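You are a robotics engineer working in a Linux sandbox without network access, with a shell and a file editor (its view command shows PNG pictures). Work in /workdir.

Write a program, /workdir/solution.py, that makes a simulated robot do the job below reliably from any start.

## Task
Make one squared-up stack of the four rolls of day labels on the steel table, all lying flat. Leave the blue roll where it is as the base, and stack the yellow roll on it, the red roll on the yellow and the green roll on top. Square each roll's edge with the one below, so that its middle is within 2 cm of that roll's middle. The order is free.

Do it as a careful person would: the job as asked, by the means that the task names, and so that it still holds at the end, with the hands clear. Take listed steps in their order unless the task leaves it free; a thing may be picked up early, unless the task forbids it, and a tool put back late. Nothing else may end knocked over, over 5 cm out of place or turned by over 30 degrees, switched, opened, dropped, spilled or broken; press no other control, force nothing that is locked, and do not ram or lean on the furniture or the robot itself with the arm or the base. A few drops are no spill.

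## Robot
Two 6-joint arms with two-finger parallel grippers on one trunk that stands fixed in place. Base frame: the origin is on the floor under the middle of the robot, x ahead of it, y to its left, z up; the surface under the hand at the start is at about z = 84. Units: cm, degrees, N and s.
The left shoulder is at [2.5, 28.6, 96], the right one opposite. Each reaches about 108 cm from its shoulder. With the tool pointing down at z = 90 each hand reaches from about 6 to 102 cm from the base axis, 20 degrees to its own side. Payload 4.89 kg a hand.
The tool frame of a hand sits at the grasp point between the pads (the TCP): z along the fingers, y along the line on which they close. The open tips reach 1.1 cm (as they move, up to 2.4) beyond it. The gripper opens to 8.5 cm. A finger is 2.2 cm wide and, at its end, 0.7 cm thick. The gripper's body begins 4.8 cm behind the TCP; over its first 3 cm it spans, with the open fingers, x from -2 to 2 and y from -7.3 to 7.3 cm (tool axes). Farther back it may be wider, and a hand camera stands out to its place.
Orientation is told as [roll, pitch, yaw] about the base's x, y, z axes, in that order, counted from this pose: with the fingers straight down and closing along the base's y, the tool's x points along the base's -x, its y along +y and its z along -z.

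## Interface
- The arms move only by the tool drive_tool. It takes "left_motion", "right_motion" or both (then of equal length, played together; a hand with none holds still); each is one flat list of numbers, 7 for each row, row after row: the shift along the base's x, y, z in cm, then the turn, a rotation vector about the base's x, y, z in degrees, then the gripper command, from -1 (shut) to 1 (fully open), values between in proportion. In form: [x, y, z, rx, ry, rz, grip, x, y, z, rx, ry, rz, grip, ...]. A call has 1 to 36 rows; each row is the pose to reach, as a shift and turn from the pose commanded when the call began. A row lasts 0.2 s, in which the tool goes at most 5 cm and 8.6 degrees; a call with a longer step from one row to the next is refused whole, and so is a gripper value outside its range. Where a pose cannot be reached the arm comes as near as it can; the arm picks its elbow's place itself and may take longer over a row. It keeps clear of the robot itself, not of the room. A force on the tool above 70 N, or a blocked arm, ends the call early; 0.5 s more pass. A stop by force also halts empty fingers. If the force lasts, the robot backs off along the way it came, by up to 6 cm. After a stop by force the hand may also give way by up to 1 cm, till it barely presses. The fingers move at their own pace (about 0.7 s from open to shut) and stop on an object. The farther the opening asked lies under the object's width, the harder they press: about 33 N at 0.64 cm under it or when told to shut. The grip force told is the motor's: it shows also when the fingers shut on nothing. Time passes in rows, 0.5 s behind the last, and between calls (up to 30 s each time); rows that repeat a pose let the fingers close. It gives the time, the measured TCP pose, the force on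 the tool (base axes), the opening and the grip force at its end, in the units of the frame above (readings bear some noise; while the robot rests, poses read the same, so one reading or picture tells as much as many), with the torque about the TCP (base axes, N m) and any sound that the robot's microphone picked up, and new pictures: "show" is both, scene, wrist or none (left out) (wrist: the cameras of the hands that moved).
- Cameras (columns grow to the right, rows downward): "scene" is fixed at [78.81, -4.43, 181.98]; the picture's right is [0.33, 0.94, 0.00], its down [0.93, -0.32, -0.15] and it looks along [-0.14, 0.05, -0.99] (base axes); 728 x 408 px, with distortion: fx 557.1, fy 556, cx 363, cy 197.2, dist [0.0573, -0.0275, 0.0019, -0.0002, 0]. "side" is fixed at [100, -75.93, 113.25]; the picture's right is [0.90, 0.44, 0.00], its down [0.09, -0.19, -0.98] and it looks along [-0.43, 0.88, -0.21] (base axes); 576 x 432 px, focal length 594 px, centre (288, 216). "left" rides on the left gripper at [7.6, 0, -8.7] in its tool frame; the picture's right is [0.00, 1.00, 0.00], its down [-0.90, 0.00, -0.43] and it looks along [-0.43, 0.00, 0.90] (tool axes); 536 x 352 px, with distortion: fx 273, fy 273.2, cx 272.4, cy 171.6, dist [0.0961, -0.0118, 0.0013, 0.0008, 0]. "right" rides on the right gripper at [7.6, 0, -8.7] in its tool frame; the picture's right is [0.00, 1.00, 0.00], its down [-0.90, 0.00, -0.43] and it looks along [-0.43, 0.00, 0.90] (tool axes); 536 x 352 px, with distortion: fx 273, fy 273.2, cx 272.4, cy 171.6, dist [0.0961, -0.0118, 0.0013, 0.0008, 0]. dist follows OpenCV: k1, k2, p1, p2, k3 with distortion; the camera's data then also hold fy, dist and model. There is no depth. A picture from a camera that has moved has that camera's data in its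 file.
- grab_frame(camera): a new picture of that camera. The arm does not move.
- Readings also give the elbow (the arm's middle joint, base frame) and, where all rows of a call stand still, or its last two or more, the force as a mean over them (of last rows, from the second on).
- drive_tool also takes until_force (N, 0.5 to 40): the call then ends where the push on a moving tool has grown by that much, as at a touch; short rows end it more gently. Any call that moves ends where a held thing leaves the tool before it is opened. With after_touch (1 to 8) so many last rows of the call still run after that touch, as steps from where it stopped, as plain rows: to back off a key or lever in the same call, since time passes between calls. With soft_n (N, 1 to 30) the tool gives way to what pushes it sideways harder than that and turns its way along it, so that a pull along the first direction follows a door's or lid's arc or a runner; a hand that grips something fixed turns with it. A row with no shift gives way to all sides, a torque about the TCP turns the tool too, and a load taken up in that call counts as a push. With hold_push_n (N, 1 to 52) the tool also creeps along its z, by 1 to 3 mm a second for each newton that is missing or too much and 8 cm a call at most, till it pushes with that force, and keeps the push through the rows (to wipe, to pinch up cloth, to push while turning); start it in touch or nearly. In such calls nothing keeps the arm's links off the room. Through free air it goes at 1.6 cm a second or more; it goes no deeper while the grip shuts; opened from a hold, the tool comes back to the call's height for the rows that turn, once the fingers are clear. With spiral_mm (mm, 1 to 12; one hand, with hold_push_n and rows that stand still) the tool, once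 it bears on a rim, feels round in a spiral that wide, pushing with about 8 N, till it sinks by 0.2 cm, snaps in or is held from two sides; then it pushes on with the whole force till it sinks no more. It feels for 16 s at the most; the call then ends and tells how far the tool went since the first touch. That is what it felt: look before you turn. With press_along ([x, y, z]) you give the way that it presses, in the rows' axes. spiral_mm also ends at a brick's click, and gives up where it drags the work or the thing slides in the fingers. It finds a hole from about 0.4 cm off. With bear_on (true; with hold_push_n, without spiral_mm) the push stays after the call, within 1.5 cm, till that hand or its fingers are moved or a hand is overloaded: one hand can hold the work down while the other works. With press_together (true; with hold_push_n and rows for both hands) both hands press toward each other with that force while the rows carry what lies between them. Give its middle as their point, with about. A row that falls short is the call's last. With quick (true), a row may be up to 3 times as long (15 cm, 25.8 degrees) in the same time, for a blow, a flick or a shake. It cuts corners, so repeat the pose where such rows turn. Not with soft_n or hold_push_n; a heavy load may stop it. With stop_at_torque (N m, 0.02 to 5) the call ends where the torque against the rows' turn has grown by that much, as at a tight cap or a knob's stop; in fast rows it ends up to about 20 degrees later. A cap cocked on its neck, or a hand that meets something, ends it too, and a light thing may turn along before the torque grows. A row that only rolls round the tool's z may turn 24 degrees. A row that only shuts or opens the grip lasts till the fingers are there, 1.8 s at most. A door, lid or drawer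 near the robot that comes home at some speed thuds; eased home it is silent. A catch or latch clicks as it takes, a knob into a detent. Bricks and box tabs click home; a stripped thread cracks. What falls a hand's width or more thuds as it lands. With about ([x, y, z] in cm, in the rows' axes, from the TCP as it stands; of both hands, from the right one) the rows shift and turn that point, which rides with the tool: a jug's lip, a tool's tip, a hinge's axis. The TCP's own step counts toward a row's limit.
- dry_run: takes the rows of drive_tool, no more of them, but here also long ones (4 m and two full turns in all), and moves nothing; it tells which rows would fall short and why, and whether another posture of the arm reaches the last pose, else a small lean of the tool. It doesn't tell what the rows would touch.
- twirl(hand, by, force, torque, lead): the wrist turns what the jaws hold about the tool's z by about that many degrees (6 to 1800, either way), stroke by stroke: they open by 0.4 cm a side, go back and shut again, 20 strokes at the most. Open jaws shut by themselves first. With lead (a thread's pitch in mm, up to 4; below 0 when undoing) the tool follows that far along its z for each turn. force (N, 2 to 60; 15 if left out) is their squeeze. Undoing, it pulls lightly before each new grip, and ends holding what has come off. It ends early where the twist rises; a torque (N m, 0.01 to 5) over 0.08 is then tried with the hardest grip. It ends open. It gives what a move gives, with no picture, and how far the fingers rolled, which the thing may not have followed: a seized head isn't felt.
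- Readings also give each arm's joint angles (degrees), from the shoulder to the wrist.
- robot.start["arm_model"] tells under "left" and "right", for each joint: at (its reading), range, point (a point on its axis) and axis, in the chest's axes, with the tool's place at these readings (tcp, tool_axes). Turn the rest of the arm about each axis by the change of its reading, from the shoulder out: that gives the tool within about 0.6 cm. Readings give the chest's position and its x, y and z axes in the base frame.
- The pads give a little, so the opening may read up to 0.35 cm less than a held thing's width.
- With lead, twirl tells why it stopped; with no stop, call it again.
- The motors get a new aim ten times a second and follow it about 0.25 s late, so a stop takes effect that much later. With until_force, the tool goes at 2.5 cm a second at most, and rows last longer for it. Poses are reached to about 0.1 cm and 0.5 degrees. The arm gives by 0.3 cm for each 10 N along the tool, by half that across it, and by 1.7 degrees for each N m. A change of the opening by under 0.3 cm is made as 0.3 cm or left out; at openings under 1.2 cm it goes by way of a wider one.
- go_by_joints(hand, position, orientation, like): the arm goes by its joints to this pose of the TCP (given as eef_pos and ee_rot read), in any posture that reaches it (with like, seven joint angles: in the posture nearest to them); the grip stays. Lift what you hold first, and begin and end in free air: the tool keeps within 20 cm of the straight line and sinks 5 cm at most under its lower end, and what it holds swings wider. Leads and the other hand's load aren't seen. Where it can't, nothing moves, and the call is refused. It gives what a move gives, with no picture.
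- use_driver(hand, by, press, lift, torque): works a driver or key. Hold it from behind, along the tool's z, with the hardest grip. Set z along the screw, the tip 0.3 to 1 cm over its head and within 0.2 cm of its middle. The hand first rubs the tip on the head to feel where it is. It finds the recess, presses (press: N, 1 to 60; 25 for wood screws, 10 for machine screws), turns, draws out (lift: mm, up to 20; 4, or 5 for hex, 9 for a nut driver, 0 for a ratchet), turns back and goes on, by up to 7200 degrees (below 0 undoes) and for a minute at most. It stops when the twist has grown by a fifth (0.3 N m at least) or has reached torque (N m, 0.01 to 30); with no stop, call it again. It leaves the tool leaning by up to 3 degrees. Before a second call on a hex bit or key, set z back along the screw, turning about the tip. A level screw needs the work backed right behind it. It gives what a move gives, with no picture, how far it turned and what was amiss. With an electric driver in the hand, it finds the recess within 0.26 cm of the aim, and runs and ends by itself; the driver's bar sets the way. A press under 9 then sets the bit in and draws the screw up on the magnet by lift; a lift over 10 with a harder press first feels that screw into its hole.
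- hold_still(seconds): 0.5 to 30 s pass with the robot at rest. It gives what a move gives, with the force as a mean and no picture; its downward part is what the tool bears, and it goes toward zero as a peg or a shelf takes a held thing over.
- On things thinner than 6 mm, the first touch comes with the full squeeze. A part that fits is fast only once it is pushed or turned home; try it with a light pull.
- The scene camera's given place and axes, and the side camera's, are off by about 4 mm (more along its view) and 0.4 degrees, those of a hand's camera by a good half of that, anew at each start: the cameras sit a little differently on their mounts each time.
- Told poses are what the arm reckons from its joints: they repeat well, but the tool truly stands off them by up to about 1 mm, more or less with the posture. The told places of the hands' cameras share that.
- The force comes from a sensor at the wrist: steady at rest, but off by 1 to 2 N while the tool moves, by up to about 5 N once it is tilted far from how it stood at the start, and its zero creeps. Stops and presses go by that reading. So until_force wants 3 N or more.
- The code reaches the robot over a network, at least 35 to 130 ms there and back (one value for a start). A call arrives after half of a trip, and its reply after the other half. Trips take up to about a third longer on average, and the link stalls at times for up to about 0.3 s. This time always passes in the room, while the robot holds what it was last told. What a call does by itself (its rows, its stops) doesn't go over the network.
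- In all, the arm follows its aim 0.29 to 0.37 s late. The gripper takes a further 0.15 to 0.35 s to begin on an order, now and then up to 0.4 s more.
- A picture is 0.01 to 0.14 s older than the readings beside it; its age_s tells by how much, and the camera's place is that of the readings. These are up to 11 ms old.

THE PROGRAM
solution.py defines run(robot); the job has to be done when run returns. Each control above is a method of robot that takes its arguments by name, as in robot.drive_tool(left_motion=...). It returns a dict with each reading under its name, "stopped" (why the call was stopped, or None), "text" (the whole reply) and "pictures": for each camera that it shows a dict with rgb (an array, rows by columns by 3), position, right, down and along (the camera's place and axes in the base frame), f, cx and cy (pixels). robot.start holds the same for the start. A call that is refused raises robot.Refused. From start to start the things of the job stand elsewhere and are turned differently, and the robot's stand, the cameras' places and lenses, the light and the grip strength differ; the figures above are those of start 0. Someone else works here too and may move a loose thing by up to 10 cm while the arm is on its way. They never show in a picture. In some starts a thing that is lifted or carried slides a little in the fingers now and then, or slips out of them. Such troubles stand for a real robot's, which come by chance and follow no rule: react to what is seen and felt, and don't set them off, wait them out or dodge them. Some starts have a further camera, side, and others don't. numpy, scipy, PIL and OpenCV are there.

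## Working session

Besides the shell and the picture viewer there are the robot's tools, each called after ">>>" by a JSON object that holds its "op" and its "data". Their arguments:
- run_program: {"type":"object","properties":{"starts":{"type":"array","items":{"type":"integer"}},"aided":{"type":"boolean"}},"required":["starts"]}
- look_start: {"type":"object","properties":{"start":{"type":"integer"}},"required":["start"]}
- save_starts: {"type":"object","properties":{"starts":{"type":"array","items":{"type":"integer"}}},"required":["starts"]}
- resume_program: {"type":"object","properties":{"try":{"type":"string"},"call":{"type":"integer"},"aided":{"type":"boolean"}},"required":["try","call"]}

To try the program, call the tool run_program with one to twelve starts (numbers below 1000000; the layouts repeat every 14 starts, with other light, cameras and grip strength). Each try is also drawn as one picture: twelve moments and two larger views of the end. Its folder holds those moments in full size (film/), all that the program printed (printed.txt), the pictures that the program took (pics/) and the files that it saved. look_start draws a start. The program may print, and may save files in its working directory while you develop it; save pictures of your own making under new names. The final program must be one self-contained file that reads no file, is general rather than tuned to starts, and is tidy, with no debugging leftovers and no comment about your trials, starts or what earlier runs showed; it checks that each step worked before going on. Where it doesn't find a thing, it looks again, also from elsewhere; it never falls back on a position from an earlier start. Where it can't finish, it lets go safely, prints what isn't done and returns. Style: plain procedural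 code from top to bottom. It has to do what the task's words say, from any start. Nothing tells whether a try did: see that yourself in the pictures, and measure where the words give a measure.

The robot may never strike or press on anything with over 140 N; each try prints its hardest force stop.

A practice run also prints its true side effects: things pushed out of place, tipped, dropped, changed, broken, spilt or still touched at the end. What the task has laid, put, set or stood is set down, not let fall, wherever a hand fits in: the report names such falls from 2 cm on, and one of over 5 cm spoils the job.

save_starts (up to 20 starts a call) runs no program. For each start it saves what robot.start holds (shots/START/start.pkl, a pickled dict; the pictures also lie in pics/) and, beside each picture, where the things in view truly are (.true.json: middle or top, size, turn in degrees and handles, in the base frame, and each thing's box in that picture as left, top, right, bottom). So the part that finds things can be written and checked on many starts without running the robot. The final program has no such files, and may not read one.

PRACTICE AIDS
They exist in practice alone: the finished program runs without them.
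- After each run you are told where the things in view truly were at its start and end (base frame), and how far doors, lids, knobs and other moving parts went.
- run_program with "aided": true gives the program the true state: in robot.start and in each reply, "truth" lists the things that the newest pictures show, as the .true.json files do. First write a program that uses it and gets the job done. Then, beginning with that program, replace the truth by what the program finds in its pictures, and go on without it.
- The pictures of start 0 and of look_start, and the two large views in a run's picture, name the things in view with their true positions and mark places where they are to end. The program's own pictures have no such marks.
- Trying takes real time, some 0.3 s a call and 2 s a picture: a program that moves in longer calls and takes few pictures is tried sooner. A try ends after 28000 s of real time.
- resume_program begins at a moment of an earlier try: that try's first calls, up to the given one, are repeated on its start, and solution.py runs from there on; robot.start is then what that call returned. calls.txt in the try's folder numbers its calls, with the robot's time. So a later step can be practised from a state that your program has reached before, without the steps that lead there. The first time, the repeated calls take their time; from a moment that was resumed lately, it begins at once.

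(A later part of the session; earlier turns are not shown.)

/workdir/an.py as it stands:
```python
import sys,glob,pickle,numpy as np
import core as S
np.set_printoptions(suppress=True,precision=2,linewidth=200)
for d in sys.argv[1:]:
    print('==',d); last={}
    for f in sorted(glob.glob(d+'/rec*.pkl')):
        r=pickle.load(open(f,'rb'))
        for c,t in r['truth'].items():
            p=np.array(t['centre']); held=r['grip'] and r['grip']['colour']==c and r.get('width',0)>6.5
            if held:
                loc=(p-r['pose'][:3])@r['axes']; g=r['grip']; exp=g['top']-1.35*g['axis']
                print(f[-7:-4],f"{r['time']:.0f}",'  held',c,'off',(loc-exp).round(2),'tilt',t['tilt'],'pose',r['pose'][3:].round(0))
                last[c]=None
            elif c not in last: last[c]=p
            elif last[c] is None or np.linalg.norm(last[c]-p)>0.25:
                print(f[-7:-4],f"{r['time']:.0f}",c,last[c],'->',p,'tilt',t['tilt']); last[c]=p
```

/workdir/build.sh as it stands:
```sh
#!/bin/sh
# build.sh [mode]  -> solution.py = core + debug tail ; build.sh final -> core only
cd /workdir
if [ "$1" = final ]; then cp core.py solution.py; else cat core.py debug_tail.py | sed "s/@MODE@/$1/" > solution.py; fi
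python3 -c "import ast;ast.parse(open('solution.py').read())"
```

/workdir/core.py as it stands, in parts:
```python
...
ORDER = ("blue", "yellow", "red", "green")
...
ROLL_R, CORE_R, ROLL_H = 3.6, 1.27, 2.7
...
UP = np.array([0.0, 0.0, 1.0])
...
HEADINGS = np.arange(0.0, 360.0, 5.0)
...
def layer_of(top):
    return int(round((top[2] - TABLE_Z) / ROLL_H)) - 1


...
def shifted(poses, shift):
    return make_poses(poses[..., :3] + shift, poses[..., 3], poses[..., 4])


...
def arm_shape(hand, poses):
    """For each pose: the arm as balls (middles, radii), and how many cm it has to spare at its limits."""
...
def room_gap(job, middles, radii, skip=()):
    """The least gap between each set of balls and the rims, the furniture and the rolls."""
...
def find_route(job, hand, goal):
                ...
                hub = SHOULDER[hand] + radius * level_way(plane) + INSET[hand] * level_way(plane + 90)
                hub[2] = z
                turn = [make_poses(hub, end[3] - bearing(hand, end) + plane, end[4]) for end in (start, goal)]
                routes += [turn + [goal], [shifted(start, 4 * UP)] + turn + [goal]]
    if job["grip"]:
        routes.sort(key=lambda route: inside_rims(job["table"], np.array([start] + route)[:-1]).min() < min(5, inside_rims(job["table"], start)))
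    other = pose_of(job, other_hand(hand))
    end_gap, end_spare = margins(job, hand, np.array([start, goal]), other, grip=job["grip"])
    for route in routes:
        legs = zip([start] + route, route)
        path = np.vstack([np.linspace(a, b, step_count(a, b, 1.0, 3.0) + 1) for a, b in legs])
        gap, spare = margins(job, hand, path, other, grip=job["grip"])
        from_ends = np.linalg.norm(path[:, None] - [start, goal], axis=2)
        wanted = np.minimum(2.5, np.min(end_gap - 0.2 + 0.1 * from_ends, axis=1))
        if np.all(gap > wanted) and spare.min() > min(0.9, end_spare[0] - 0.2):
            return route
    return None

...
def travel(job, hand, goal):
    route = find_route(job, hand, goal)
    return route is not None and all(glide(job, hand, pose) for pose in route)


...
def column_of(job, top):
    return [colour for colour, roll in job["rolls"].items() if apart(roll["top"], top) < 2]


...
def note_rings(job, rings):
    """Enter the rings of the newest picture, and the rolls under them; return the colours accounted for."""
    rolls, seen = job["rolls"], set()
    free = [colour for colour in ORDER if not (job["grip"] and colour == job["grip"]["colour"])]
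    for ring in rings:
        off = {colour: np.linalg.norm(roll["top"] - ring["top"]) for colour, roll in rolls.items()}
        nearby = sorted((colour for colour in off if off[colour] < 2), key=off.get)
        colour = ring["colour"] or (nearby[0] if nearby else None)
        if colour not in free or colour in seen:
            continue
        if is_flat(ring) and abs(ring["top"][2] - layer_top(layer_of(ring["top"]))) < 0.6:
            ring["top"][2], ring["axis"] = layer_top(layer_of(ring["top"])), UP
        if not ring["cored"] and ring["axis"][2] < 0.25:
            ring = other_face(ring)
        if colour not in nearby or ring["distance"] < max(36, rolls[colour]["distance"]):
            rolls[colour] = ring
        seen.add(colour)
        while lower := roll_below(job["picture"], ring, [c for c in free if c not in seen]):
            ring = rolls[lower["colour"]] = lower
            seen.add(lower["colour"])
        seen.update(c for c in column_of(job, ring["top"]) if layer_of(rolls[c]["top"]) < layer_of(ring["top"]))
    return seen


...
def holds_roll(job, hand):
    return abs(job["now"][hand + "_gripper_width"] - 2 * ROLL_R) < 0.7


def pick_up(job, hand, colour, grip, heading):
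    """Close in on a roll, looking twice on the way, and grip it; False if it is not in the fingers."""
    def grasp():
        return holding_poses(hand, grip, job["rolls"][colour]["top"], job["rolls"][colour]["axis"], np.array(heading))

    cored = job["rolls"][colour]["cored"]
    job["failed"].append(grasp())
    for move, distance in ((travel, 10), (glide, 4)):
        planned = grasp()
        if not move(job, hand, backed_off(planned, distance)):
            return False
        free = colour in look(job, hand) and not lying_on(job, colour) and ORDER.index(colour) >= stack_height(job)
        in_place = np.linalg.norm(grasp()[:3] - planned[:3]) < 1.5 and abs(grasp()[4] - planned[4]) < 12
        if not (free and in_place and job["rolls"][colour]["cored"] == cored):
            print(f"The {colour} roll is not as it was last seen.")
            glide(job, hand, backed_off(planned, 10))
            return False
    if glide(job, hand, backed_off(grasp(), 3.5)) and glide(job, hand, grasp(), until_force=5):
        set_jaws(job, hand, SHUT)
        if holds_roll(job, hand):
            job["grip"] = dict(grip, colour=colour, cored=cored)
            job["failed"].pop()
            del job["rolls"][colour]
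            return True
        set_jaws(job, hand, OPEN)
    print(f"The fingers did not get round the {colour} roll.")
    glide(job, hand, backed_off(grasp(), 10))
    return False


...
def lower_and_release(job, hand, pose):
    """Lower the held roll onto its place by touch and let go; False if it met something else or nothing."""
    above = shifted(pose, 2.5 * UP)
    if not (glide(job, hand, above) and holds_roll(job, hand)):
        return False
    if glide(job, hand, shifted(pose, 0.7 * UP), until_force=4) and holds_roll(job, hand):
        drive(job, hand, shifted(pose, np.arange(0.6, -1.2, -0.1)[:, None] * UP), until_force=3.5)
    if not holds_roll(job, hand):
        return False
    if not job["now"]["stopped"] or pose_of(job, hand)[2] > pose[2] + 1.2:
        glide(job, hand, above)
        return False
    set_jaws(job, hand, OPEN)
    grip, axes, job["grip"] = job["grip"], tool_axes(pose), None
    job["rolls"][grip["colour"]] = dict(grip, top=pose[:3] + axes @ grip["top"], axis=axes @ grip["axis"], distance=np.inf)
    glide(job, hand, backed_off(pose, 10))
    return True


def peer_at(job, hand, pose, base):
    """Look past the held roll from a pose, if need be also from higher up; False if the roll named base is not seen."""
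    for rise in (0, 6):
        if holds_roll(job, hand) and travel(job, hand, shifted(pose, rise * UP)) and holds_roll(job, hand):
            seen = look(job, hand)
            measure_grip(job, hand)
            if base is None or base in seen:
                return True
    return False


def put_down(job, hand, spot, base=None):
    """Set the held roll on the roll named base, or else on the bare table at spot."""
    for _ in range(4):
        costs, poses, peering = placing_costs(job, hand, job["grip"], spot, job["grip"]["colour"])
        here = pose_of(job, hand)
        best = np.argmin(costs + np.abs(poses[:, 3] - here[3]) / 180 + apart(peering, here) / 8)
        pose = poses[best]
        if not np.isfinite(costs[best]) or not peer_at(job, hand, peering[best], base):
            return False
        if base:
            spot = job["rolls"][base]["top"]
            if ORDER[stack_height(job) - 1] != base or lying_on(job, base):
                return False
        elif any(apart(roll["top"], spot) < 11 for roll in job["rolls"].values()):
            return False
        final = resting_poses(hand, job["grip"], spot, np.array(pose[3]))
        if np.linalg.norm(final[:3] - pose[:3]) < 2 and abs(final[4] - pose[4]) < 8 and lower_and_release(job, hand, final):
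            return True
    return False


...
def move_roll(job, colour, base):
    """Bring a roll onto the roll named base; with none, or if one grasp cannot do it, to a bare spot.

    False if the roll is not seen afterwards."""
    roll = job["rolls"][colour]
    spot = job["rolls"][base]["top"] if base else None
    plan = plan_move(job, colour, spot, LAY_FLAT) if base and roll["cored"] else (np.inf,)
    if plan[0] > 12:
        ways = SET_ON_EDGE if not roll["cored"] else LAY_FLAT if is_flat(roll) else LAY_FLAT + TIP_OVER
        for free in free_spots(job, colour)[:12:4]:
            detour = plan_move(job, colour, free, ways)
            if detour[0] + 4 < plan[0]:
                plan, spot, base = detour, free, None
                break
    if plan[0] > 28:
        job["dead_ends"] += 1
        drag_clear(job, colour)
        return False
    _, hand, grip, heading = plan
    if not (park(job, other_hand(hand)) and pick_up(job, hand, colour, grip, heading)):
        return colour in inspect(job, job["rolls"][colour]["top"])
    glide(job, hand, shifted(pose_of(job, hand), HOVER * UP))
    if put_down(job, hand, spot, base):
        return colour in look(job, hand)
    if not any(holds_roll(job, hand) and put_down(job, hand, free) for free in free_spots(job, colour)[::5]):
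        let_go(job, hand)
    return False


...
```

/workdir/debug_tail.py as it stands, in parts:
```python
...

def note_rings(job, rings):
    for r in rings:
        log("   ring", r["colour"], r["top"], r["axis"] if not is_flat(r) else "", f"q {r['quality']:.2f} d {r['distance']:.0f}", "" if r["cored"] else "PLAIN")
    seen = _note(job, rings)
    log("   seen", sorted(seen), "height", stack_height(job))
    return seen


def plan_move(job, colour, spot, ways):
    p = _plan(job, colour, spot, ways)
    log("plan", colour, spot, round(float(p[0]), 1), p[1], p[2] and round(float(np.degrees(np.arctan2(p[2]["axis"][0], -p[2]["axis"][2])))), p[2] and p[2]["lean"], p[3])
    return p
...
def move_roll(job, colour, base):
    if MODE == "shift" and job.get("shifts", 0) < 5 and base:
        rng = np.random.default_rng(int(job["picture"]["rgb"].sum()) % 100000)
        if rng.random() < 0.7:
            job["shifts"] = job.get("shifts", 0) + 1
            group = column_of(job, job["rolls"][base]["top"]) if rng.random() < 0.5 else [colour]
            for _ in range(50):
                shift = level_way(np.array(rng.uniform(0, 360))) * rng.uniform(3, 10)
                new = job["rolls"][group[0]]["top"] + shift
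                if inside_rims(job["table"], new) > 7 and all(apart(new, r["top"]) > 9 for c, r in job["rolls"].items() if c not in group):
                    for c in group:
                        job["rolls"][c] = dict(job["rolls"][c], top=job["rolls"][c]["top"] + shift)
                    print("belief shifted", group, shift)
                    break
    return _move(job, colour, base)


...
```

```bash
cd /workdir && sed "s/, 'green': .*//" runs/014_start50/log.txt | grep -v "^  *[0-9.]* \(left\|right\) to"| cut -c1-200 | sed -n 14,120p
```

```text
   ring yellow [ 82.34 -42.08  86.9 ]  q 2.75 d 31 
   seen ['yellow'] height 1
SURVEYED {'red': (array([95.54, 27.18, 86.7 ]), np.float64(1.0))
belief shifted ['blue'] [-1.6  -2.91  0.  ]
plan yellow [74.67  9.56 86.7 ] 0.7 right -10 0 170.0
 PIC 6 right {'yellow': [82.8, -42.4, 85.3], 'blue': [76.9, 12.5, 85.3], 'red': [96.2, 27.3, 85.3]
   ring yellow [ 82.46 -42.15  86.99]  q 2.98 d 19 
   seen ['yellow'] height 1
 PIC 7 right {'yellow': [82.8, -42.4, 85.3], 'blue': [76.9, 12.5, 85.3], 'red': [96.2, 27.3, 85.3]
   ring yellow [ 82.47 -42.19  86.97]  q 2.78 d 14 
   seen ['yellow'] height 1
 PIC 8 right {'yellow': [76.6, 1.4, 92.1], 'blue': [76.9, 12.5, 85.3], 'red': [96.2, 27.3, 85.3]
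   ring blue [76.46 12.67 87.06]  q 2.41 d 19 
   seen ['blue'] height 1
   grip [-0.03  0.14 -0.21] 0.0
 PIC 9 right {'yellow': [79.1, 4.6, 91.7], 'blue': [76.9, 12.5, 85.3], 'red': [96.2, 27.3, 85.3]
   ring blue [76.51 12.67 87.01]  q 2.82 d 17 
   seen ['blue'] height 1
   grip [ 0.02  0.01 -0.04] 0.0
 PIC 10 right {'yellow': [76.9, 12.5, 88.0], 'blue': [76.9, 12.5, 85.3], 'red': [96.2, 27.3, 85.3]
   ring yellow [76.45 12.69 89.69]  q 2.95 d 19 
   ring green [93.13  4.77 86.85]  q 2.63 d 34 
   seen ['blue', 'green', 'yellow'] height 2
belief shifted ['blue', 'yellow'] [ 1.61 -5.84  0.  ]
plan red [78.06  6.84 89.4 ] 0.6 left -10 0 170.0
 PIC 11 left {'yellow': [76.9, 12.5, 88.0], 'blue': [76.9, 12.5, 85.3], 'red': [96.2, 27.3, 85.3]
   ring red [95.65 27.29 86.96]  q 3.00 d 19 
   seen ['red'] height 2
 PIC 12 left {'yellow': [76.9, 12.5, 88.0], 'blue': [76.9, 12.5, 85.3], 'red': [96.2, 27.3, 85.3]
   ring red [95.69 27.31 86.92]  q 2.84 d 14 
   seen ['red'] height 2
 PIC 13 left {'yellow': [76.9, 12.5, 88.0], 'blue': [76.9, 12.5, 85.3], 'red': [82.7, 13.9, 94.7]
   ring None [76.33 12.58 89.64]  q 2.72 d 14 
   seen [] height 2
   grip [ 0.04 -0.09 -0.2 ] 0.0
 PIC 14 left {'yellow': [76.9, 12.5, 88.0], 'blue': [76.9, 12.5, 85.3], 'red': [82.7, 13.9, 100.7]
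   ring None [76.32 12.59 89.59]  q 2.59 d 20 
   seen [] height 2
   grip [-0.04  0.03  0.07] 0.0
 PIC 15 left {'yellow': [76.9, 12.5, 88.0], 'blue': [76.9, 12.5, 85.3], 'red': [70.8, 1.1, 89.2]
   seen [] height 2
   grip [ 0.   -0.02 -0.02] 0.0
SURVEY [ 55.04 -53.48   0.  ] -0.5
 PIC 16 scene {'yellow': [76.9, 12.5, 88.0], 'blue': [76.9, 12.5, 85.3], 'red': [67.9, -6.5, 85.3]
 PIC 17 left {'yellow': [76.9, 12.5, 88.0], 'blue': [76.9, 12.5, 85.3], 'red': [67.9, -6.5, 85.3]
   ring green [92.68  4.66 86.7 ]  q 2.77 d 31 
   seen ['green'] height 2
 PIC 18 left {'yellow': [76.9, 12.5, 88.0], 'blue': [76.9, 12.5, 85.3], 'red': [67.9, -6.5, 85.3]
   ring red [67.27 -6.56 86.75]  q 2.85 d 34 
   ring yellow [76.27 12.49 89.43]  q 2.78 d 30 
   ring green [92.53  4.56 86.73]  q 2.75 d 47 
   seen ['blue', 'green', 'red', 'yellow'] height 2
SURVEYED {'green': (array([92.68,  4.66, 86.7 ]), np.float64(1.0)), 'blue': (array([76.27, 12.49, 86.7 ]), np.float64(1.0)), 'yellow': (array([76.27, 12.49, 89.4 ]), np.float64(1.0)), 'red': (array([6
belief shifted ['blue', 'yellow'] [6.37 7.26 0.  ]
plan red [82.64 19.76 89.4 ] 0.1 left 0 0 155.0
 PIC 19 left {'yellow': [76.9, 12.5, 88.0], 'blue': [76.9, 12.5, 85.3], 'red': [67.9, -6.5, 85.3]
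   ring red [67.41 -6.43 86.99]  q 3.00 d 19 
   seen ['red'] height 2
 PIC 20 left {'yellow': [76.9, 12.5, 88.0], 'blue': [76.9, 12.5, 85.3], 'red': [67.9, -6.5, 85.3]
   ring red [67.45 -6.47 86.99]  q 2.98 d 14 
   seen ['red'] height 2
 PIC 21 left {'yellow': [76.9, 12.5, 88.0], 'blue': [76.9, 12.5, 85.3], 'red': [82.5, 10.9, 94.7]
   ring None [76.4  12.62 89.69]  q 2.85 d 15 
   seen [] height 2
   grip [-0.01 -0.1  -0.26] 0.0
 PIC 22 left {'yellow': [76.9, 12.5, 88.0], 'blue': [76.9, 12.5, 85.3], 'red': [82.5, 11.0, 100.7]
   ring None [76.35 12.62 89.67]  q 3.00 d 21 
   seen [] height 2
   grip [-0.01 -0.03 -0.02] 0.0
 PIC 23 left {'yellow': [76.9, 12.5, 88.0], 'blue': [76.9, 12.5, 85.3], 'red': [74.3, 4.0, 89.1]
   seen [] height 2
   grip [ 0.04  0.06 -0.  ] 0.0
SURVEY [ 55.04 -53.48   0.  ] -0.5
 PIC 24 scene {'yellow': [76.9, 12.5, 88.0], 'blue': [76.9, 12.5, 85.3], 'red': [68.0, -1.7, 85.3]
 PIC 25 left {'yellow': [76.9, 12.5, 88.0], 'blue': [76.9, 12.5, 85.3], 'red': [68.0, -1.7, 85.3]
   ring green [92.67  4.66 86.7 ]  q 2.78 d 31 
   seen ['green'] height 2
 PIC 26 left {'yellow': [76.9, 12.5, 88.0], 'blue': [76.9, 12.5, 85.3], 'red': [68.0, -1.7, 85.3]
   ring red [67.39 -1.74 86.77]  q 2.88 d 31 
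   ring green [92.31  4.6  86.86]  q 2.77 d 46 
   ring yellow [76.24 12.49 89.48]  q 2.77 d 30 
   seen ['blue', 'green', 'red', 'yellow'] height 2
SURVEYED {'green': (array([92.67,  4.66, 86.7 ]), np.float64(1.0)), 'blue': (array([76.24, 12.49, 86.7 ]), np.float64(1.0)), 'yellow': (array([76.24, 12.49, 89.4 ]), np.float64(1.0)), 'red': (array([6
belief shifted ['blue', 'yellow'] [-7.14 -4.55  0.  ]
plan red [69.1   7.94 89.4 ] 0.2 right 0 0 225.0
 PIC 27 right {'yellow': [76.9, 12.5, 88.0], 'blue': [76.9, 12.5, 85.3], 'red': [68.0, -1.7, 85.3]
   ring red [67.69 -1.72 87.08]  q 3.00 d 19 
   seen ['red'] height 2
 PIC 28 right {'yellow': [76.9, 12.5, 88.0], 'blue': [76.9, 12.5, 85.3], 'red': [68.0, -1.7, 85.3]
   ring red [67.68 -1.78 87.05]  q 3.00 d 14 
   seen ['red'] height 2
 PIC 29 right {'yellow': [76.9, 12.5, 88.0], 'blue': [76.9, 12.5, 85.3], 'red': [68.9, -0.8, 94.7]
   seen [] height 2
   grip [ 0.08  0.07 -0.32] 0.0
 PIC 30 right {'yellow': [76.9, 12.5, 88.0], 'blue': [76.9, 12.5, 85.3], 'red': [68.9, -0.8, 100.7]
   ring yellow [76.57 12.83 89.82]  q 2.55 d 27 
   seen ['blue', 'yellow'] height 2
   grip [-0.01  0.03 -0.01] 0.0
 PIC 31 right {'yellow': [76.9, 12.5, 88.0], 'blue': [76.9, 12.5, 85.3], 'red': [69.5, 6.9, 89.0]
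   seen [] height 2
   grip [-0.01  0.04 -0.02] 0.0
SURVEY [ 55.04 -53.48   0.  ] -0.5
 PIC 32 scene {'yellow': [76.9, 12.5, 88.0], 'blue': [76.9, 12.5, 85.3], 'red': [67.9, -1.7, 85.3]
 PIC 33 left {'yellow': [76.9, 12.5, 88.0], 'blue': [76.9, 12.5, 85.3], 'red': [67.9, -1.7, 85.3]
   ring green [92.71  4.65 86.7 ]  q 2.77 d 31 
   seen ['green'] height 2
 PIC 34 left {'yellow': [76.9, 12.5, 88.0], 'blue': [76.9, 12.5, 85.3], 'red': [67.9, -1.7, 85.3]
```

```bash
cd /workdir && python3 - <<'EOF'
s=open('core.py').read()
def rep(a,b,n=1):
    global s
    assert s.count(a)==n,(a,s.count(a))
    s=s.replace(a,b)
rep('''def note_rings(job, rings):
    """Enter the rings of the newest picture, and the rolls under them; return the colours accounted for."""
    rolls, seen = job["rolls"], set()
    free = [colour for colour in ORDER if not (job["grip"] and colour == job["grip"]["colour"])]
    for ring in rings:
        off = {colour: np.linalg.norm(roll["top"] - ring["top"]) for colour, roll in rolls.items()}
        nearby = sorted((colour for colour in off if off[colour] < 2), key=off.get)
        colour = ring["colour"] or (nearby[0] if nearby else None)
        if colour not in free or colour in seen:
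            continue
''','''def known_as(job, ring, seen):
    """The colour of a ring whose labels do not show: the roll last seen there, or the only one that can have come there."""
    rolls = job["rolls"]
    off = {colour: np.linalg.norm(roll["top"] - ring["top"]) for colour, roll in rolls.items()}
    if off and min(off.values()) < 2:
        return min(off, key=off.get)
    moved = [c for c in off if off[c] < 11 and c not in seen and layer_of(rolls[c]["top"]) == layer_of(ring["top"])]
    all_known = len(rolls) + bool(job["grip"]) == len(ORDER)
    clear = ring["cored"] and ring["quality"] > 2.5 and ring["distance"] < 30
    return moved[0] if len(moved) == 1 and all_known and clear else None


def note_rings(job, rings):
    """Enter the rings of the newest picture, and the rolls under them; return the colours accounted for."""
    rolls, seen = job["rolls"], set()
    free = [colour for colour in ORDER if not (job["grip"] and colour == job["grip"]["colour"])]
    for ring in sorted(rings, key=lambda ring: not (ring["colour"] or column_of(job, ring["top"]))):
        colour = ring["colour"] or known_as(job, ring, seen)
        if colour not in free or colour in seen:
            continue
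''')
rep('''        if colour not in nearby or ring["distance"] < max(36, rolls[colour]["distance"]):
''','''        unmoved = colour in rolls and np.linalg.norm(rolls[colour]["top"] - ring["top"]) < 2
        if not unmoved or ring["distance"] < max(36, rolls[colour]["distance"]):
''')
rep('''def peer_at(job, hand, pose, base):
    """Look past the held roll from a pose, if need be also from higher up; False if the roll named base is not seen."""
    for rise in (0, 6):
        if holds_roll(job, hand) and travel(job, hand, shifted(pose, rise * UP)) and holds_roll(job, hand):
''','''def peer_at(job, hand, near, far, base):
    """Look past the held roll from one side, if need be from higher up on both; False if the roll named base is not seen."""
    for pose in (near, shifted(near, 6 * UP), shifted(far, 6 * UP)):
        if holds_roll(job, hand) and travel(job, hand, pose) and holds_roll(job, hand):
''')
rep('''not peer_at(job, hand, peering[best], base):''','''not peer_at(job, hand, peering[best], peering[best - len(HEADINGS)], base):''')
rep('''    above = shifted(pose, 2.5 * UP)
''','''    above = shifted(pose, (ROLL_H + 0.6) * UP)
''')
rep('''    for route in routes:
        legs = zip''','''    if end_gap[1] < -0.3:
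        return None
    for route in routes:
        legs = zip''')
rep('''        if not (free and in_place and job["rolls"][colour]["cored"] == cored):
''','''        gap = room_gap(job, *arm_shape(hand, grasp()[None])[:2], skip=column_of(job, job["rolls"][colour]["top"]))
        if not (free and in_place and gap[0] > -0.3 and job["rolls"][colour]["cored"] == cored):
''')
open('core.py','w').write(s)
d=open('debug_tail.py').read()
d=d.replace('''            group = column_of(job, job["rolls"][base]["top"]) if rng.random() < 0.5 else [colour]''','''            group = column_of(job, job["rolls"][base]["top"]) if rng.random() < (0.9 if base == "blue" else 0.15) else [colour]''').replace('rng.random() < 0.7:\n            job["shifts"]','rng.random() < (0.95 if base == "blue" and not job.get("shifts") else 0.5):\n            job["shifts"]')
open('debug_tail.py','w').write(d)
EOF
./build.sh shift
```

```text
(no output)
```

>>> {"op": "run_program", "data": {"starts": [51,56,57,58,59,60,61,62], "aided": true}}

```text
start 51: the program ran to its end; ended at 397 s after 170 calls; force stops 0; side effects: none; picture: runs/015_start51/film.png
truly, at the start (base frame, cm): tuesday label roll middle [69.1, -33.3, 85.3], turned -116.0 degrees; monday label roll middle [70.5, -9.2, 85.3], turned 124.0 degrees; wednesday label roll middle [77.1, 14.2, 85.3], turned 93.0 degrees; friday label roll middle [97.4, -14.0, 85.3], turned 19.0 degrees
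truly, at the end (base frame, cm): tuesday label roll middle [70.6, -8.4, 88.0], turned -95.0 degrees; monday label roll middle [70.5, -9.1, 85.3], turned 124.0 degrees; wednesday label roll middle [70.6, -8.3, 90.7], turned 71.0 degrees; friday label roll middle [70.6, -8.3, 93.4], turned 78.0 degrees
belief shifted ['blue'] [-1.03  4.8   0.  ]
belief shifted ['red'] [-0.76  8.12  0.  ]
The red roll is not as it was last seen.
belief shifted ['blue', 'yellow'] [-1.8  -9.01  0.  ]
The green roll slipped out of the fingers.
belief shifted ['green'] [7.39 0.67 0.  ]
The green roll is not as it was last seen.
belief shifted ['blue', 'yellow', 'red'] [ 5.39 -7.26  0.  ]
The green roll slipped out of the fingers.
The four rolls are stacked.

start 56: the program ran to its end; ended at 250 s after 98 calls; force stops 0; side effects: none; picture: runs/015_start56/film.png
truly, at the start (base frame, cm): tuesday label roll middle [63.8, -27.5, 85.3], turned 143.0 degrees; monday label roll middle [79.4, -18.0, 85.3], turned 107.0 degrees; wednesday label roll middle [86.3, 24.1, 85.3], turned -33.0 degrees; friday label roll middle [78.4, -0.4, 85.3], turned 28.0 degrees
truly, at the end (base frame, cm): tuesday label roll middle [79.4, -18.0, 88.0], turned 132.0 degrees; monday label roll middle [79.4, -18.0, 85.3], turned 107.0 degrees; wednesday label roll middle [79.4, -18.1, 90.7], turned -33.0 degrees; friday label roll middle [79.5, -18.1, 93.4], turned 28.0 degrees
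belief shifted ['blue'] [3.25 5.69 0.  ]
no route right [ 90.   -16.66  98.8   80.     0.  ]
The four rolls are stacked.

start 57: the program ran to its end; ended at 169 s after 70 calls; force stops 0; side effects: none; picture: runs/015_start57/film.png
truly, at the start (base frame, cm): tuesday label roll middle [25.1, -70.6, 85.3], turned 25.0 degrees; monday label roll middle [39.0, -47.0, 85.3], turned 138.0 degrees; wednesday label roll middle [65.6, -27.3, 85.3], turned 157.0 degrees; friday label roll middle [58.2, -73.5, 85.3], turned 1.0 degrees; dishwasher lift door middle [96.1, 3.6, 112.1], slid to 0.0 (shut 0.0, open 44.0)
truly, at the end (base frame, cm): tuesday label roll middle [38.9, -47.1, 88.0], turned 55.0 degrees; monday label roll middle [39.0, -47.0, 85.3], turned 138.0 degrees; wednesday label roll middle [38.8, -47.1, 90.7], turned 135.0 degrees; friday label roll middle [38.8, -47.1, 93.4], turned 28.0 degrees
truly, parts that move: dishwasher lift door slides from 0 (shut) to 440 (open) mm: 0 at the start, 0 to 0 on the way, 0 at the end
belief shifted ['blue'] [4.58 0.15 0.  ]
The four rolls are stacked.

start 58: the program ran to its end; ended at 221 s after 95 calls; force stops 0; side effects: none; picture: runs/015_start58/film.png
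truly, at the start (base frame, cm): tuesday label roll middle [76.5, -32.1, 85.3], turned -110.0 degrees; monday label roll middle [97.9, -12.1, 85.3], turned -114.0 degrees; wednesday label roll middle [70.9, 12.6, 85.3], turned 32.0 degrees; friday label roll middle [90.3, -36.6, 85.3], turned 134.0 degrees
truly, at the end (base frame, cm): tuesday label roll middle [97.8, -12.2, 88.0], turned -99.0 degrees; monday label roll middle [97.9, -12.1, 85.3], turned -114.0 degrees; wednesday label roll middle [97.8, -12.2, 90.7], turned 32.0 degrees; friday label roll middle [97.7, -12.1, 93.4], turned 139.0 degrees
belief shifted ['blue'] [-1.81 -8.78  0.  ]
no route right [100.68 -14.38  99.08 155.   -20.  ]
belief shifted ['red'] [-1.46  2.98  0.  ]
The red roll is not as it was last seen.
The four rolls are stacked.

start 59: the program ran to its end; ended at 606 s after 237 calls; force stops 0; side effects: none; picture: runs/015_start59/film.png
truly, at the start (base frame, cm): tuesday label roll middle [92.5, -38.0, 85.3], turned -150.0 degrees; monday label roll middle [100.1, 11.5, 85.3], turned -54.0 degrees; wednesday label roll middle [85.0, 12.9, 85.3], turned 77.0 degrees; friday label roll middle [101.0, -13.1, 85.3], turned -149.0 degrees
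truly, at the end (base frame, cm): tuesday label roll middle [100.0, 11.5, 88.0], turned -55.0 degrees; monday label roll middle [100.1, 11.5, 85.3], turned -54.0 degrees; wednesday label roll middle [100.0, 11.6, 90.7], turned 41.0 degrees; friday label roll middle [99.8, 11.5, 93.4], turned -73.0 degrees
belief shifted ['blue'] [-1.18 -3.17  0.  ]
belief shifted ['blue'] [-3.7   1.57  0.  ]
belief shifted ['red'] [-5.8  -1.71  0.  ]
The red roll is not as it was last seen.
belief shifted ['blue', 'yellow'] [7.39 5.66 0.  ]
no route left [101.58  28.5  101.75 335.    50.  ]
belief shifted ['red'] [2.71 3.02 0.  ]
The red roll is not as it was last seen.
The green roll slipped out of the fingers.
The green roll slipped out of the fingers.
The green roll slipped out of the fingers.
The green roll slipped out of the fingers.
The four rolls are stacked.

start 60: the program ran to its end; ended at 141 s after 66 calls; force stops 0; side effects: none; picture: runs/015_start60/film.png
truly, at the start (base frame, cm): tuesday label roll middle [81.9, 1.9, 85.3], turned -45.0 degrees; monday label roll middle [82.8, 33.7, 85.3], turned -139.0 degrees; wednesday label roll middle [68.2, 34.4, 85.3], turned -65.0 degrees; friday label roll middle [93.0, 17.4, 85.3], turned 52.0 degrees; dishwasher lift door middle [65.5, 75.5, 112.1], slid to 0.0 (shut 0.0, open 44.0)
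truly, at the end (base frame, cm): tuesday label roll middle [82.8, 33.7, 88.0], turned 30.0 degrees; monday label roll middle [82.8, 33.7, 85.3], turned -139.0 degrees; wednesday label roll middle [82.8, 33.7, 90.7], turned -25.0 degrees; friday label roll middle [82.9, 33.7, 93.4], turned 92.0 degrees
truly, parts that move: dishwasher lift door slides from 0 (shut) to 440 (open) mm: 0 at the start, 0 to 0 on the way, 0 at the end
belief shifted ['blue'] [ 2.67 -2.33  0.  ]
The four rolls are stacked.

start 61: the program ran to its end; ended at 282 s after 110 calls; force stops 0; side effects: none; picture: runs/015_start61/film.png
truly, at the start (base frame, cm): tuesday label roll middle [83.0, -41.3, 85.3], turned -153.0 degrees; monday label roll middle [89.2, -29.1, 85.3], turned -150.0 degrees; wednesday label roll middle [62.2, 10.4, 85.3], turned 25.0 degrees; friday label roll middle [103.3, 4.2, 85.3], turned 118.0 degrees
truly, at the end (base frame, cm): tuesday label roll middle [89.2, -29.2, 88.0], turned -123.0 degrees; monday label roll middle [89.2, -29.1, 85.3], turned -150.0 degrees; wednesday label roll middle [89.3, -29.2, 90.7], turned 49.0 degrees; friday label roll middle [89.3, -29.1, 93.4], turned 58.0 degrees
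belief shifted ['blue'] [2.97 0.41 0.  ]
The red roll slipped out of the fingers.
belief shifted ['green'] [ 5.04 -5.61  0.  ]
The green roll is not as it was last seen.
The four rolls are stacked.

start 62: the program ran to its end; ended at 228 s after 99 calls; force stops 0; side effects: none; picture: runs/015_start62/film.png
truly, at the start (base frame, cm): tuesday label roll middle [70.2, -30.9, 85.3], turned 174.0 degrees; monday label roll middle [87.7, 11.7, 85.3], turned 90.0 degrees; wednesday label roll middle [80.2, 1.8, 85.3], turned -86.0 degrees; friday label roll middle [97.2, 14.6, 85.3], turned 180.0 degrees
truly, at the end (base frame, cm): tuesday label roll middle [87.7, 11.6, 88.0], turned 171.0 degrees; monday label roll middle [87.7, 11.7, 85.3], turned 90.0 degrees; wednesday label roll middle [87.7, 11.6, 90.7], turned -111.0 degrees; friday label roll middle [87.6, 11.6, 93.4], turned -140.0 degrees
belief shifted ['blue'] [-8.72  0.35  0.  ]
The yellow roll slipped out of the fingers.
The yellow roll slipped out of the fingers.
The four rolls are stacked.
```

```bash
cd /workdir && sed "s/, 'red': .*//" runs/015_start51/log.txt | cut -c1-200 | sed -n 20,62p; python3 an.py runs/015_start51 runs/015_start59
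```

```text
   seen [] height 1
SURVEYED {'red': (array([76.9, 14.4, 86.7]), np.float64(1.0)), 'blue': (array([70.51, -9.16, 86.7 ]), np.float64(1.0)), 'green': (array([ 97.2 , -13.74,  86.7 ]), np.float64(1.0)), 'yellow': (array([ 
belief shifted ['blue'] [-1.03  4.8   0.  ]
plan yellow [69.48 -4.36 86.7 ] 0.1 right 0 0 180.0
    34.5 left to [ 38.   28.6 108.  180.    0. ] err [ 0.06  0.05 -0.01 -0.1   0.3 ] F [-0.3, -0.4, -0.1] w 8.53   
    38.4 right to [ 69.  -33.1  96.1 180.    0. ] err [0.   0.01 0.01 0.   0.  ] F [0.0, 0.1, -0.2] w 8.53   
 PIC 6 right {'yellow': [69.1, -33.3, 85.3], 'blue': [70.5, -9.2, 85.3]
   ring yellow [ 68.76 -33.27  86.68]  q 3.00 d 20 
   seen ['yellow'] height 1
    41.4 right to [ 68.8 -33.3  90.1 180.    0. ] err [ 0.02 -0.03  0.03  0.    0.  ] F [0.6, -0.1, -0.3] w 8.53   
 PIC 7 right {'yellow': [69.1, -33.3, 85.3], 'blue': [70.5, -9.2, 85.3]
   ring yellow [ 68.76 -33.27  86.68]  q 3.00 d 14 
   seen ['yellow'] height 1
    43.9 right to [ 68.8 -33.3  89.6 180.    0. ] err [-0.06 -0.01  0.01  0.    0.  ] F [0.1, 0.7, -0.1] w 8.53   
    45.9 right to [ 68.8 -33.3  86.1 180.    0. ] err [ 0.06  0.03 -0.02  0.    0.1 ] F [0.2, 0.4, -0.3] w 8.53 {'until_force': 5}  
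    47.8 right to [ 68.8 -33.2  86.1 180.    0.1] err [ 0.01  0.    0.04  0.   -0.1 ] F [0.4, 0.4, 0.0] w 7.16   
    49.3 right to [ 68.8 -33.2  90.1 180.    0. ] err [-0.01  0.   -0.05  0.    0.1 ] F [0.1, 0.1, -1.2] w 7.16   
    52.2 right to [ 72.6 -12.4  92.8 180.    0. ] err [-0.02  0.01 -0.03  0.1   0.1 ] F [0.2, -0.5, -1.2] w 7.16   
 PIC 8 right {'yellow': [72.9, -12.4, 91.8], 'blue': [70.5, -9.2, 85.3]
   ring None [70.14 -9.18 86.69]  q 2.43 d 16 
   seen [] height 1
   grip [ 0.12 -0.04  0.21] 0.0
    55.1 right to [ 72.6 -12.4  98.8 180.    0. ] err [-0.02 -0.    0.    0.    0.  ] F [0.1, 0.1, -1.1] w 7.16   
 PIC 9 right {'yellow': [72.9, -12.4, 97.8], 'blue': [70.5, -9.2, 85.3]
   ring None [70.13 -9.17 86.68]  q 2.85 d 22 
   seen ['blue'] height 1
   grip [ 0.01  0.   -0.02] 0.0
    58.2 right to [ 75.2 -16.1  93.  195.    0. ] err [ 0.07 -0.04  0.04 -0.1  -0.1 ] F [-0.2, 0.5, -1.0] w 7.09   
 PIC 10 right {'yellow': [75.4, -16.1, 92.0], 'blue': [70.5, -9.2, 85.3]
   ring blue [70.18 -9.28 86.73]  q 3.00 d 17 
   seen ['blue'] height 1
   grip [0.07 0.01 0.04] 0.0
    61.1 right to [ 70.4  -9.2  92.3 195.    0. ] err [-0.04  0.06 -0.   -0.1  -0.1 ] F [0.2, 0.0, -0.9] w 7.09   
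    62.9 right to [ 70.4  -9.2  89.7 195.    0. ] err [-0.05 -0.01  0.01 -0.1  -0.1 ] F [0.5, 0.4, -0.8] w 7.09 {'until_force': 4}  
    65.2 right to [ 70.4  -9.2  87.9 195.    0. ] err [ 0.   -0.04  1.16  0.4   0.3 ] F [0.3, 0.3, -0.2] w 7.09 {'until_force': 3.5} stopped in row 8 (right hand): the force on the tool changed by as 
    66.4 right to [ 70.4  -9.2  89.1 195.4   0.3] err [0. 0. 0. 0. 0.] F [0.1, 0.5, -0.2] w 8.53   
    68.3 right to [ 70.4  -9.2  99.  195.    0. ] err [-0.01  0.04 -0.03 -0.1  -0.1 ] F [-0.3, -0.1, -1.0] w 8.53   
 PIC 11 right {'yellow': [70.5, -9.2, 88.0], 'blue': [70.5, -9.2, 85.3]
   ring yellow [70.22 -9.32 89.39]  q 2.98 d 20 
   ring red [76.72 13.93 86.86]  q 2.34 d 35 
   seen ['blue', 'red', 'yellow'] height 2
belief shifted ['red'] [-0.76  8.12  0.  ]
plan red [70.22 -9.32 89.4 ] 0.1 left 0 0 155.0
== runs/015_start51
008 52   held yellow off [-0.28 -0.05  0.22] tilt 1 pose [180.   0.]
009 55   held yellow off [-0.4  -0.    0.04] tilt 1 pose [180.   0.]
010 58   held yellow off [-0.26  0.03  0.09] tilt 0 pose [195.  -0.]
011 68 yellow None -> [70.5 -9.2 88. ] tilt 0
016 115   held red off [-0.43 -0.01  0.15] tilt 1 pose [190. -10.]
017 119   held red off [-0.29  0.01  0.04] tilt 1 pose [190. -10.]
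018 126   held red off [-0.46 -0.04  0.12] tilt 0 pose [190. -10.]
019 142 red None -> [71.4  8.5 85.3] tilt 0
025 184   held red off [-0.28 -0.03  0.09] tilt 0 pose [200.   0.]
026 196 red None -> [70.6 -9.2 90.7] tilt 0
029 225 green [ 97.4 -14.   85.3] -> [ 90.1 -13.   85.3] tilt 0
035 262   held green off [-0.43 -0.03  0.22] tilt 0 pose [135. -10.]
036 267   held green off [-0.52  0.02 -0.04] tilt 0 pose [135. -10.]
037 272   held green off [-0.5   0.03  0.06] tilt 0 pose [135. -10.]
038 297 yellow [70.5 -9.2 88. ] -> [70.6 -8.4 88. ] tilt 0
038 297 red [70.6 -9.2 90.7] -> [71.3 -6.1 90.7] tilt 0
038 297 green None -> [75.9 10.  85.3] tilt 0
042 327   held red off [-0.36 -0.08 -0.01] tilt 1 pose [200.   0.]
043 339 red None -> [70.6 -8.3 90.7] tilt 0
046 365   held green off [-0.28  0.04  0.06] tilt 0 pose [165.   0.]
047 377 green None -> [70.6 -8.3 93.4] tilt 0
== runs/015_start59
008 57   held yellow off [0.07 0.01 0.12] tilt 2 pose [35. 50.]
009 63   held yellow off [ 0.07 -0.04  0.29] tilt 4 pose [120.  50.]
010 78 yellow None -> [67.4 -1.9 85.3] tilt 0
015 120   held yellow off [ 0.27  0.04 -0.02] tilt 0 pose [150. -20.]
016 124   held yellow off [ 0.09  0.27 -0.16] tilt 1 pose [140. -20.]
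017 141 yellow None -> [67.5 -1.7 85.3] tilt 0
023 190   held yellow off [ 0.12 -0.01 -0.06] tilt 0 pose [150. -30.]
024 201 yellow None -> [100.   11.5  88. ] tilt 0
029 237   held red off [ 0.14 -0.06  0.1 ] tilt 0 pose [335.  50.]
030 240   held red off [ 0.25  0.06 -0.14] tilt 0 pose [335.  50.]
031 247   held red off [ 0.13  0.09 -0.32] tilt 0 pose [250.  50.]
032 264 red None -> [67.5 -1.9 85.3] tilt 0
039 317   held red off [ 0.29 -0.   -0.02] tilt 0 pose [155. -30.]
040 328 red None -> [100.   11.6  90.7] tilt 0
047 401 green [101.  -13.1  85.3] -> [100.8 -12.8  85.3] tilt 0
051 430   held green off [-0.1   0.01  0.14] tilt 0 pose [240. -30.]
052 441 green None -> [67.6 -2.  85.3] tilt 0
055 474 green [67.6 -2.  85.3] -> [67.5 -2.9 85.3] tilt 0
065 566   held green off [ 0.15  0.05 -0.06] tilt 1 pose [155. -30.]
066 578 green None -> [99.8 11.5 93.4] tilt 0
```

```bash
cd /workdir && sed "s/, 'red': .*//" runs/015_start56/log.txt | cut -c1-200 | grep -B22 -A8 "no route"; echo; sed "s/, 'red': .*//" runs/015_start59/log.txt | grep -v "^  *[0-9.]* \(left\|right\) to" | cut -c1-200 | sed -n 14,75p
```

```text
    41.6 left to [ 38.   28.6 108.  180.    0. ] err [ 0.02 -0.03 -0.04 -0.2  -0.4 ] F [-0.3, -0.6, -0.7] w 8.51   
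    45.1 right to [ 63.7 -27.7  96.1 185.    0. ] err [ 0.04  0.01  0.03 -0.1   0.3 ] F [-0.3, -0.2, -0.5] w 8.51   
 PIC 6 right {'yellow': [63.8, -27.5, 85.3], 'blue': [79.4, -18.0, 85.3]
   ring yellow [ 63.82 -27.46  86.49]  q 3.00 d 20 
   ring blue [ 79.39 -17.97  86.56]  q 2.57 d 31 
   seen ['blue', 'yellow'] height 1
    48.3 right to [ 63.8 -27.5  90.1 185.    0. ] err [-0.04 -0.01 -0.02 -0.1  -0.1 ] F [0.4, -0.7, 0.0] w 8.51   
 PIC 7 right {'yellow': [63.8, -27.5, 85.3], 'blue': [79.4, -18.0, 85.3]
   ring yellow [ 63.79 -27.41  86.51]  q 3.00 d 14 
   seen ['yellow'] height 1
    50.4 right to [ 63.8 -27.4  89.6 185.    0. ] err [-0.02  0.03 -0.03 -0.2  -0.1 ] F [0.3, -0.4, 0.2] w 8.51   
    52.5 right to [ 63.8 -27.4  86.1 185.    0. ] err [ 0.09  0.01  0.08  0.3  -0.2 ] F [0.3, -0.5, 0.5] w 8.51 {'until_force': 5}  
    54.4 right to [ 63.9 -27.4  86.2 185.3  -0.2] err [-0.03  0.    0.03  0.1   0.  ] F [0.1, -0.4, 2.3] w 7.05   
    55.9 right to [ 63.8 -27.4  90.2 185.4  -0.2] err [-0.03 -0.01 -0.11 -0.1   0.  ] F [-0.5, -0.6, -0.9] w 7.05   
    61.6 right to [ 74.2 -13.9  92.8  80.    0. ] err [ 0.05 -0.05  0.03  0.1   0.3 ] F [-0.8, -0.1, -0.5] w 7.05   
 PIC 8 right {'yellow': [74.3, -13.9, 92.0], 'blue': [79.4, -18.0, 85.3]
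   seen [] height 1
   grip [ 0.01 -0.02  0.32] 0.0
    65.0 right to [ 74.2 -13.9  98.8  80.    0. ] err [-0.02  0.05  0.    0.1  -0.2 ] F [0.2, -0.2, -0.9] w 7.05   
 PIC 9 right {'yellow': [74.2, -13.9, 97.9], 'blue': [79.4, -18.0, 85.3]
   seen [] height 1
   grip [-0.02 -0.03  0.03] 0.0
no route right [ 90.   -16.66  98.8   80.     0.  ]
    72.5 right to [ 68.8   4.8  90.4 175.    0. ] err [-0.07 -0.    0.02 -0.3   0.3 ] F [-0.6, -0.2, -0.4] w 7.05   
 PIC 10 right {'yellow': [68.8, 4.7, 89.6], 'blue': [79.4, -18.0, 85.3]
   seen [] height 1
   grip [ 0.04  0.12 -0.04] 0.0
    75.4 right to [ 66.5  12.9  89.7 175.    0. ] err [ 0.06  0.01 -0.05  0.1  -0.2 ] F [-0.1, -0.3, -0.1] w 7.05   
    77.3 right to [ 66.5  12.9  87.1 175.    0. ] err [-0.01  0.01  0.05  0.1  -0.2 ] F [-0.5, 0.5, -0.5] w 7.05 {'until_force': 4}  
    80.3 right to [ 66.5  12.9  85.3 175.    0. ] err [0.01 0.02 0.92 0.1  0.2 ] F [0.1, 0.0, 0.0] w 7.05 {'until_force': 3.5} stopped in row 12 (right hand): the force on the tool changed by as mu 
    81.6 right to [ 66.5  13.   86.2 175.1   0.2] err [0. 0. 0. 0. 0.] F [0.0, 0.3, -0.1] w 8.51   

 PIC 5 right {'yellow': [92.5, -38.0, 85.3], 'blue': [100.1, 11.5, 85.3]
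   ring yellow [ 92.33 -38.03  86.75]  q 2.82 d 31 
   ring green [100.7  -13.27  86.81]  q 2.70 d 43 
   seen ['green', 'yellow'] height 1
SURVEYED {'blue': (array([100.19,  11.31,  86.7 ]), np.float64(1.0)), 'green': (array([101.13, -13.23,  86.7 ]), np.float64(1.0))
belief shifted ['blue'] [-1.18 -3.17  0.  ]
plan yellow [99.01  8.14 86.7 ] 5.5 right 50 0 50.0
 PIC 6 right {'yellow': [92.5, -38.0, 85.3], 'blue': [100.1, 11.5, 85.3]
   ring None [ 92.39 -38.13  86.77]  q 2.98 d 21 
   seen ['yellow'] height 1
 PIC 7 right {'yellow': [92.5, -38.0, 85.3], 'blue': [100.1, 11.5, 85.3]
   ring None [ 92.38 -38.19  86.72]  q 2.86 d 15 
   seen ['yellow'] height 1
 PIC 8 right {'yellow': [95.6, -4.1, 92.0], 'blue': [100.1, 11.5, 85.3]
   ring blue [99.94 11.28 86.81]  q 2.83 d 25 
   seen ['blue'] height 1
   grip [-0.11  0.02 -0.03] 0.0
 PIC 9 right {'yellow': [79.3, -6.4, 89.2, 4], 'blue': [100.1, 11.5, 85.3]
   ring red [84.99 12.75 86.76]  q 2.63 d 26 
   seen ['red'] height 1
   grip [-0.02 -0.02  0.12] 4.0
SURVEY [ 55.5 -54.    0. ] 0.0
 PIC 10 scene {'yellow': [67.4, -1.9, 85.3], 'blue': [100.1, 11.5, 85.3]
 PIC 11 left {'yellow': [67.4, -1.9, 85.3], 'blue': [100.1, 11.5, 85.3]
   ring green [101.19 -13.3   86.64]  q 2.80 d 43 
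   ring blue [100.11  11.3   86.7 ]  q 2.75 d 31 
   ring None [85.11 12.63 86.63]  q 2.77 d 21 
   seen ['blue', 'green', 'red'] height 1
 PIC 12 right {'yellow': [67.4, -1.9, 85.3], 'blue': [100.1, 11.5, 85.3]
   ring yellow [67.28 -1.95 86.74]  q 2.92 d 31 
   ring red [84.46 12.55 86.85]  q 2.65 d 51 
   seen ['red', 'yellow'] height 1
   seen [] height 1
   seen [] height 1
SURVEYED {'blue': (array([100.11,  11.3 ,  86.7 ]), np.float64(1.0)), 'green': (array([101.19, -13.3 ,  86.7 ]), np.float64(1.0))
belief shifted ['blue'] [-3.7   1.57  0.  ]
plan yellow [96.41 12.87 86.7 ] 1.2 left -20 0 150.0
 PIC 13 left {'yellow': [67.4, -1.9, 85.3], 'blue': [100.1, 11.5, 85.3]
   ring yellow [67.43 -2.18 86.6 ]  q 3.00 d 19 
   ring green [100.75 -13.16  86.72]  q 2.78 d 49 
   ring blue [99.49 11.26 86.84]  q 2.39 d 46 
   seen ['blue', 'green', 'yellow'] height 1
 PIC 14 left {'yellow': [67.4, -1.9, 85.3], 'blue': [100.1, 11.5, 85.3]
   ring yellow [67.44 -2.2  86.6 ]  q 2.92 d 14 
   seen ['yellow'] height 1
 PIC 15 left {'yellow': [93.2, 5.5, 92.0], 'blue': [100.1, 11.5, 85.3]
   ring blue [100.06  11.23  86.64]  q 2.61 d 20 
   seen ['blue'] height 1
   grip [ 0.12 -0.22  0.11] 0.0
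 PIC 16 left {'yellow': [73.4, 3.6, 89.5], 'blue': [100.1, 11.5, 85.3]
   seen [] height 1
   grip [-0.06 -0.    0.05] 0.0
SURVEY [ 55.5 -54.    0. ] 0.0
 PIC 17 scene {'yellow': [67.5, -1.7, 85.3], 'blue': [100.1, 11.5, 85.3]
 PIC 18 left {'yellow': [67.5, -1.7, 85.3], 'blue': [100.1, 11.5, 85.3]
   ring red [85.02 12.73 86.69]  q 2.75 d 31 
   ring blue [99.14 11.48 87.03]  q 2.52 d 44 
   seen ['blue', 'red'] height 1
   seen [] height 1
   seen [] height 1
 PIC 19 left {'yellow': [67.5, -1.7, 85.3], 'blue': [100.1, 11.5, 85.3]
   ring green [101.01 -13.29  86.7 ]  q 2.77 d 32 
```

```bash
cd /workdir && python3 - <<'EOF'
s=open('core.py').read()
def rep(a,b,n=1):
    global s
    assert s.count(a)==n,(a,s.count(a))
    s=s.replace(a,b)
rep('''    if put_down(job, hand, spot, base):
''','''    if put_down(job, hand, job["rolls"][base]["top"] if base else spot, base):
''')
open('core.py','w').write(s)
EOF
./build.sh drop,drop,lean,other
```

```text
(no output)
```

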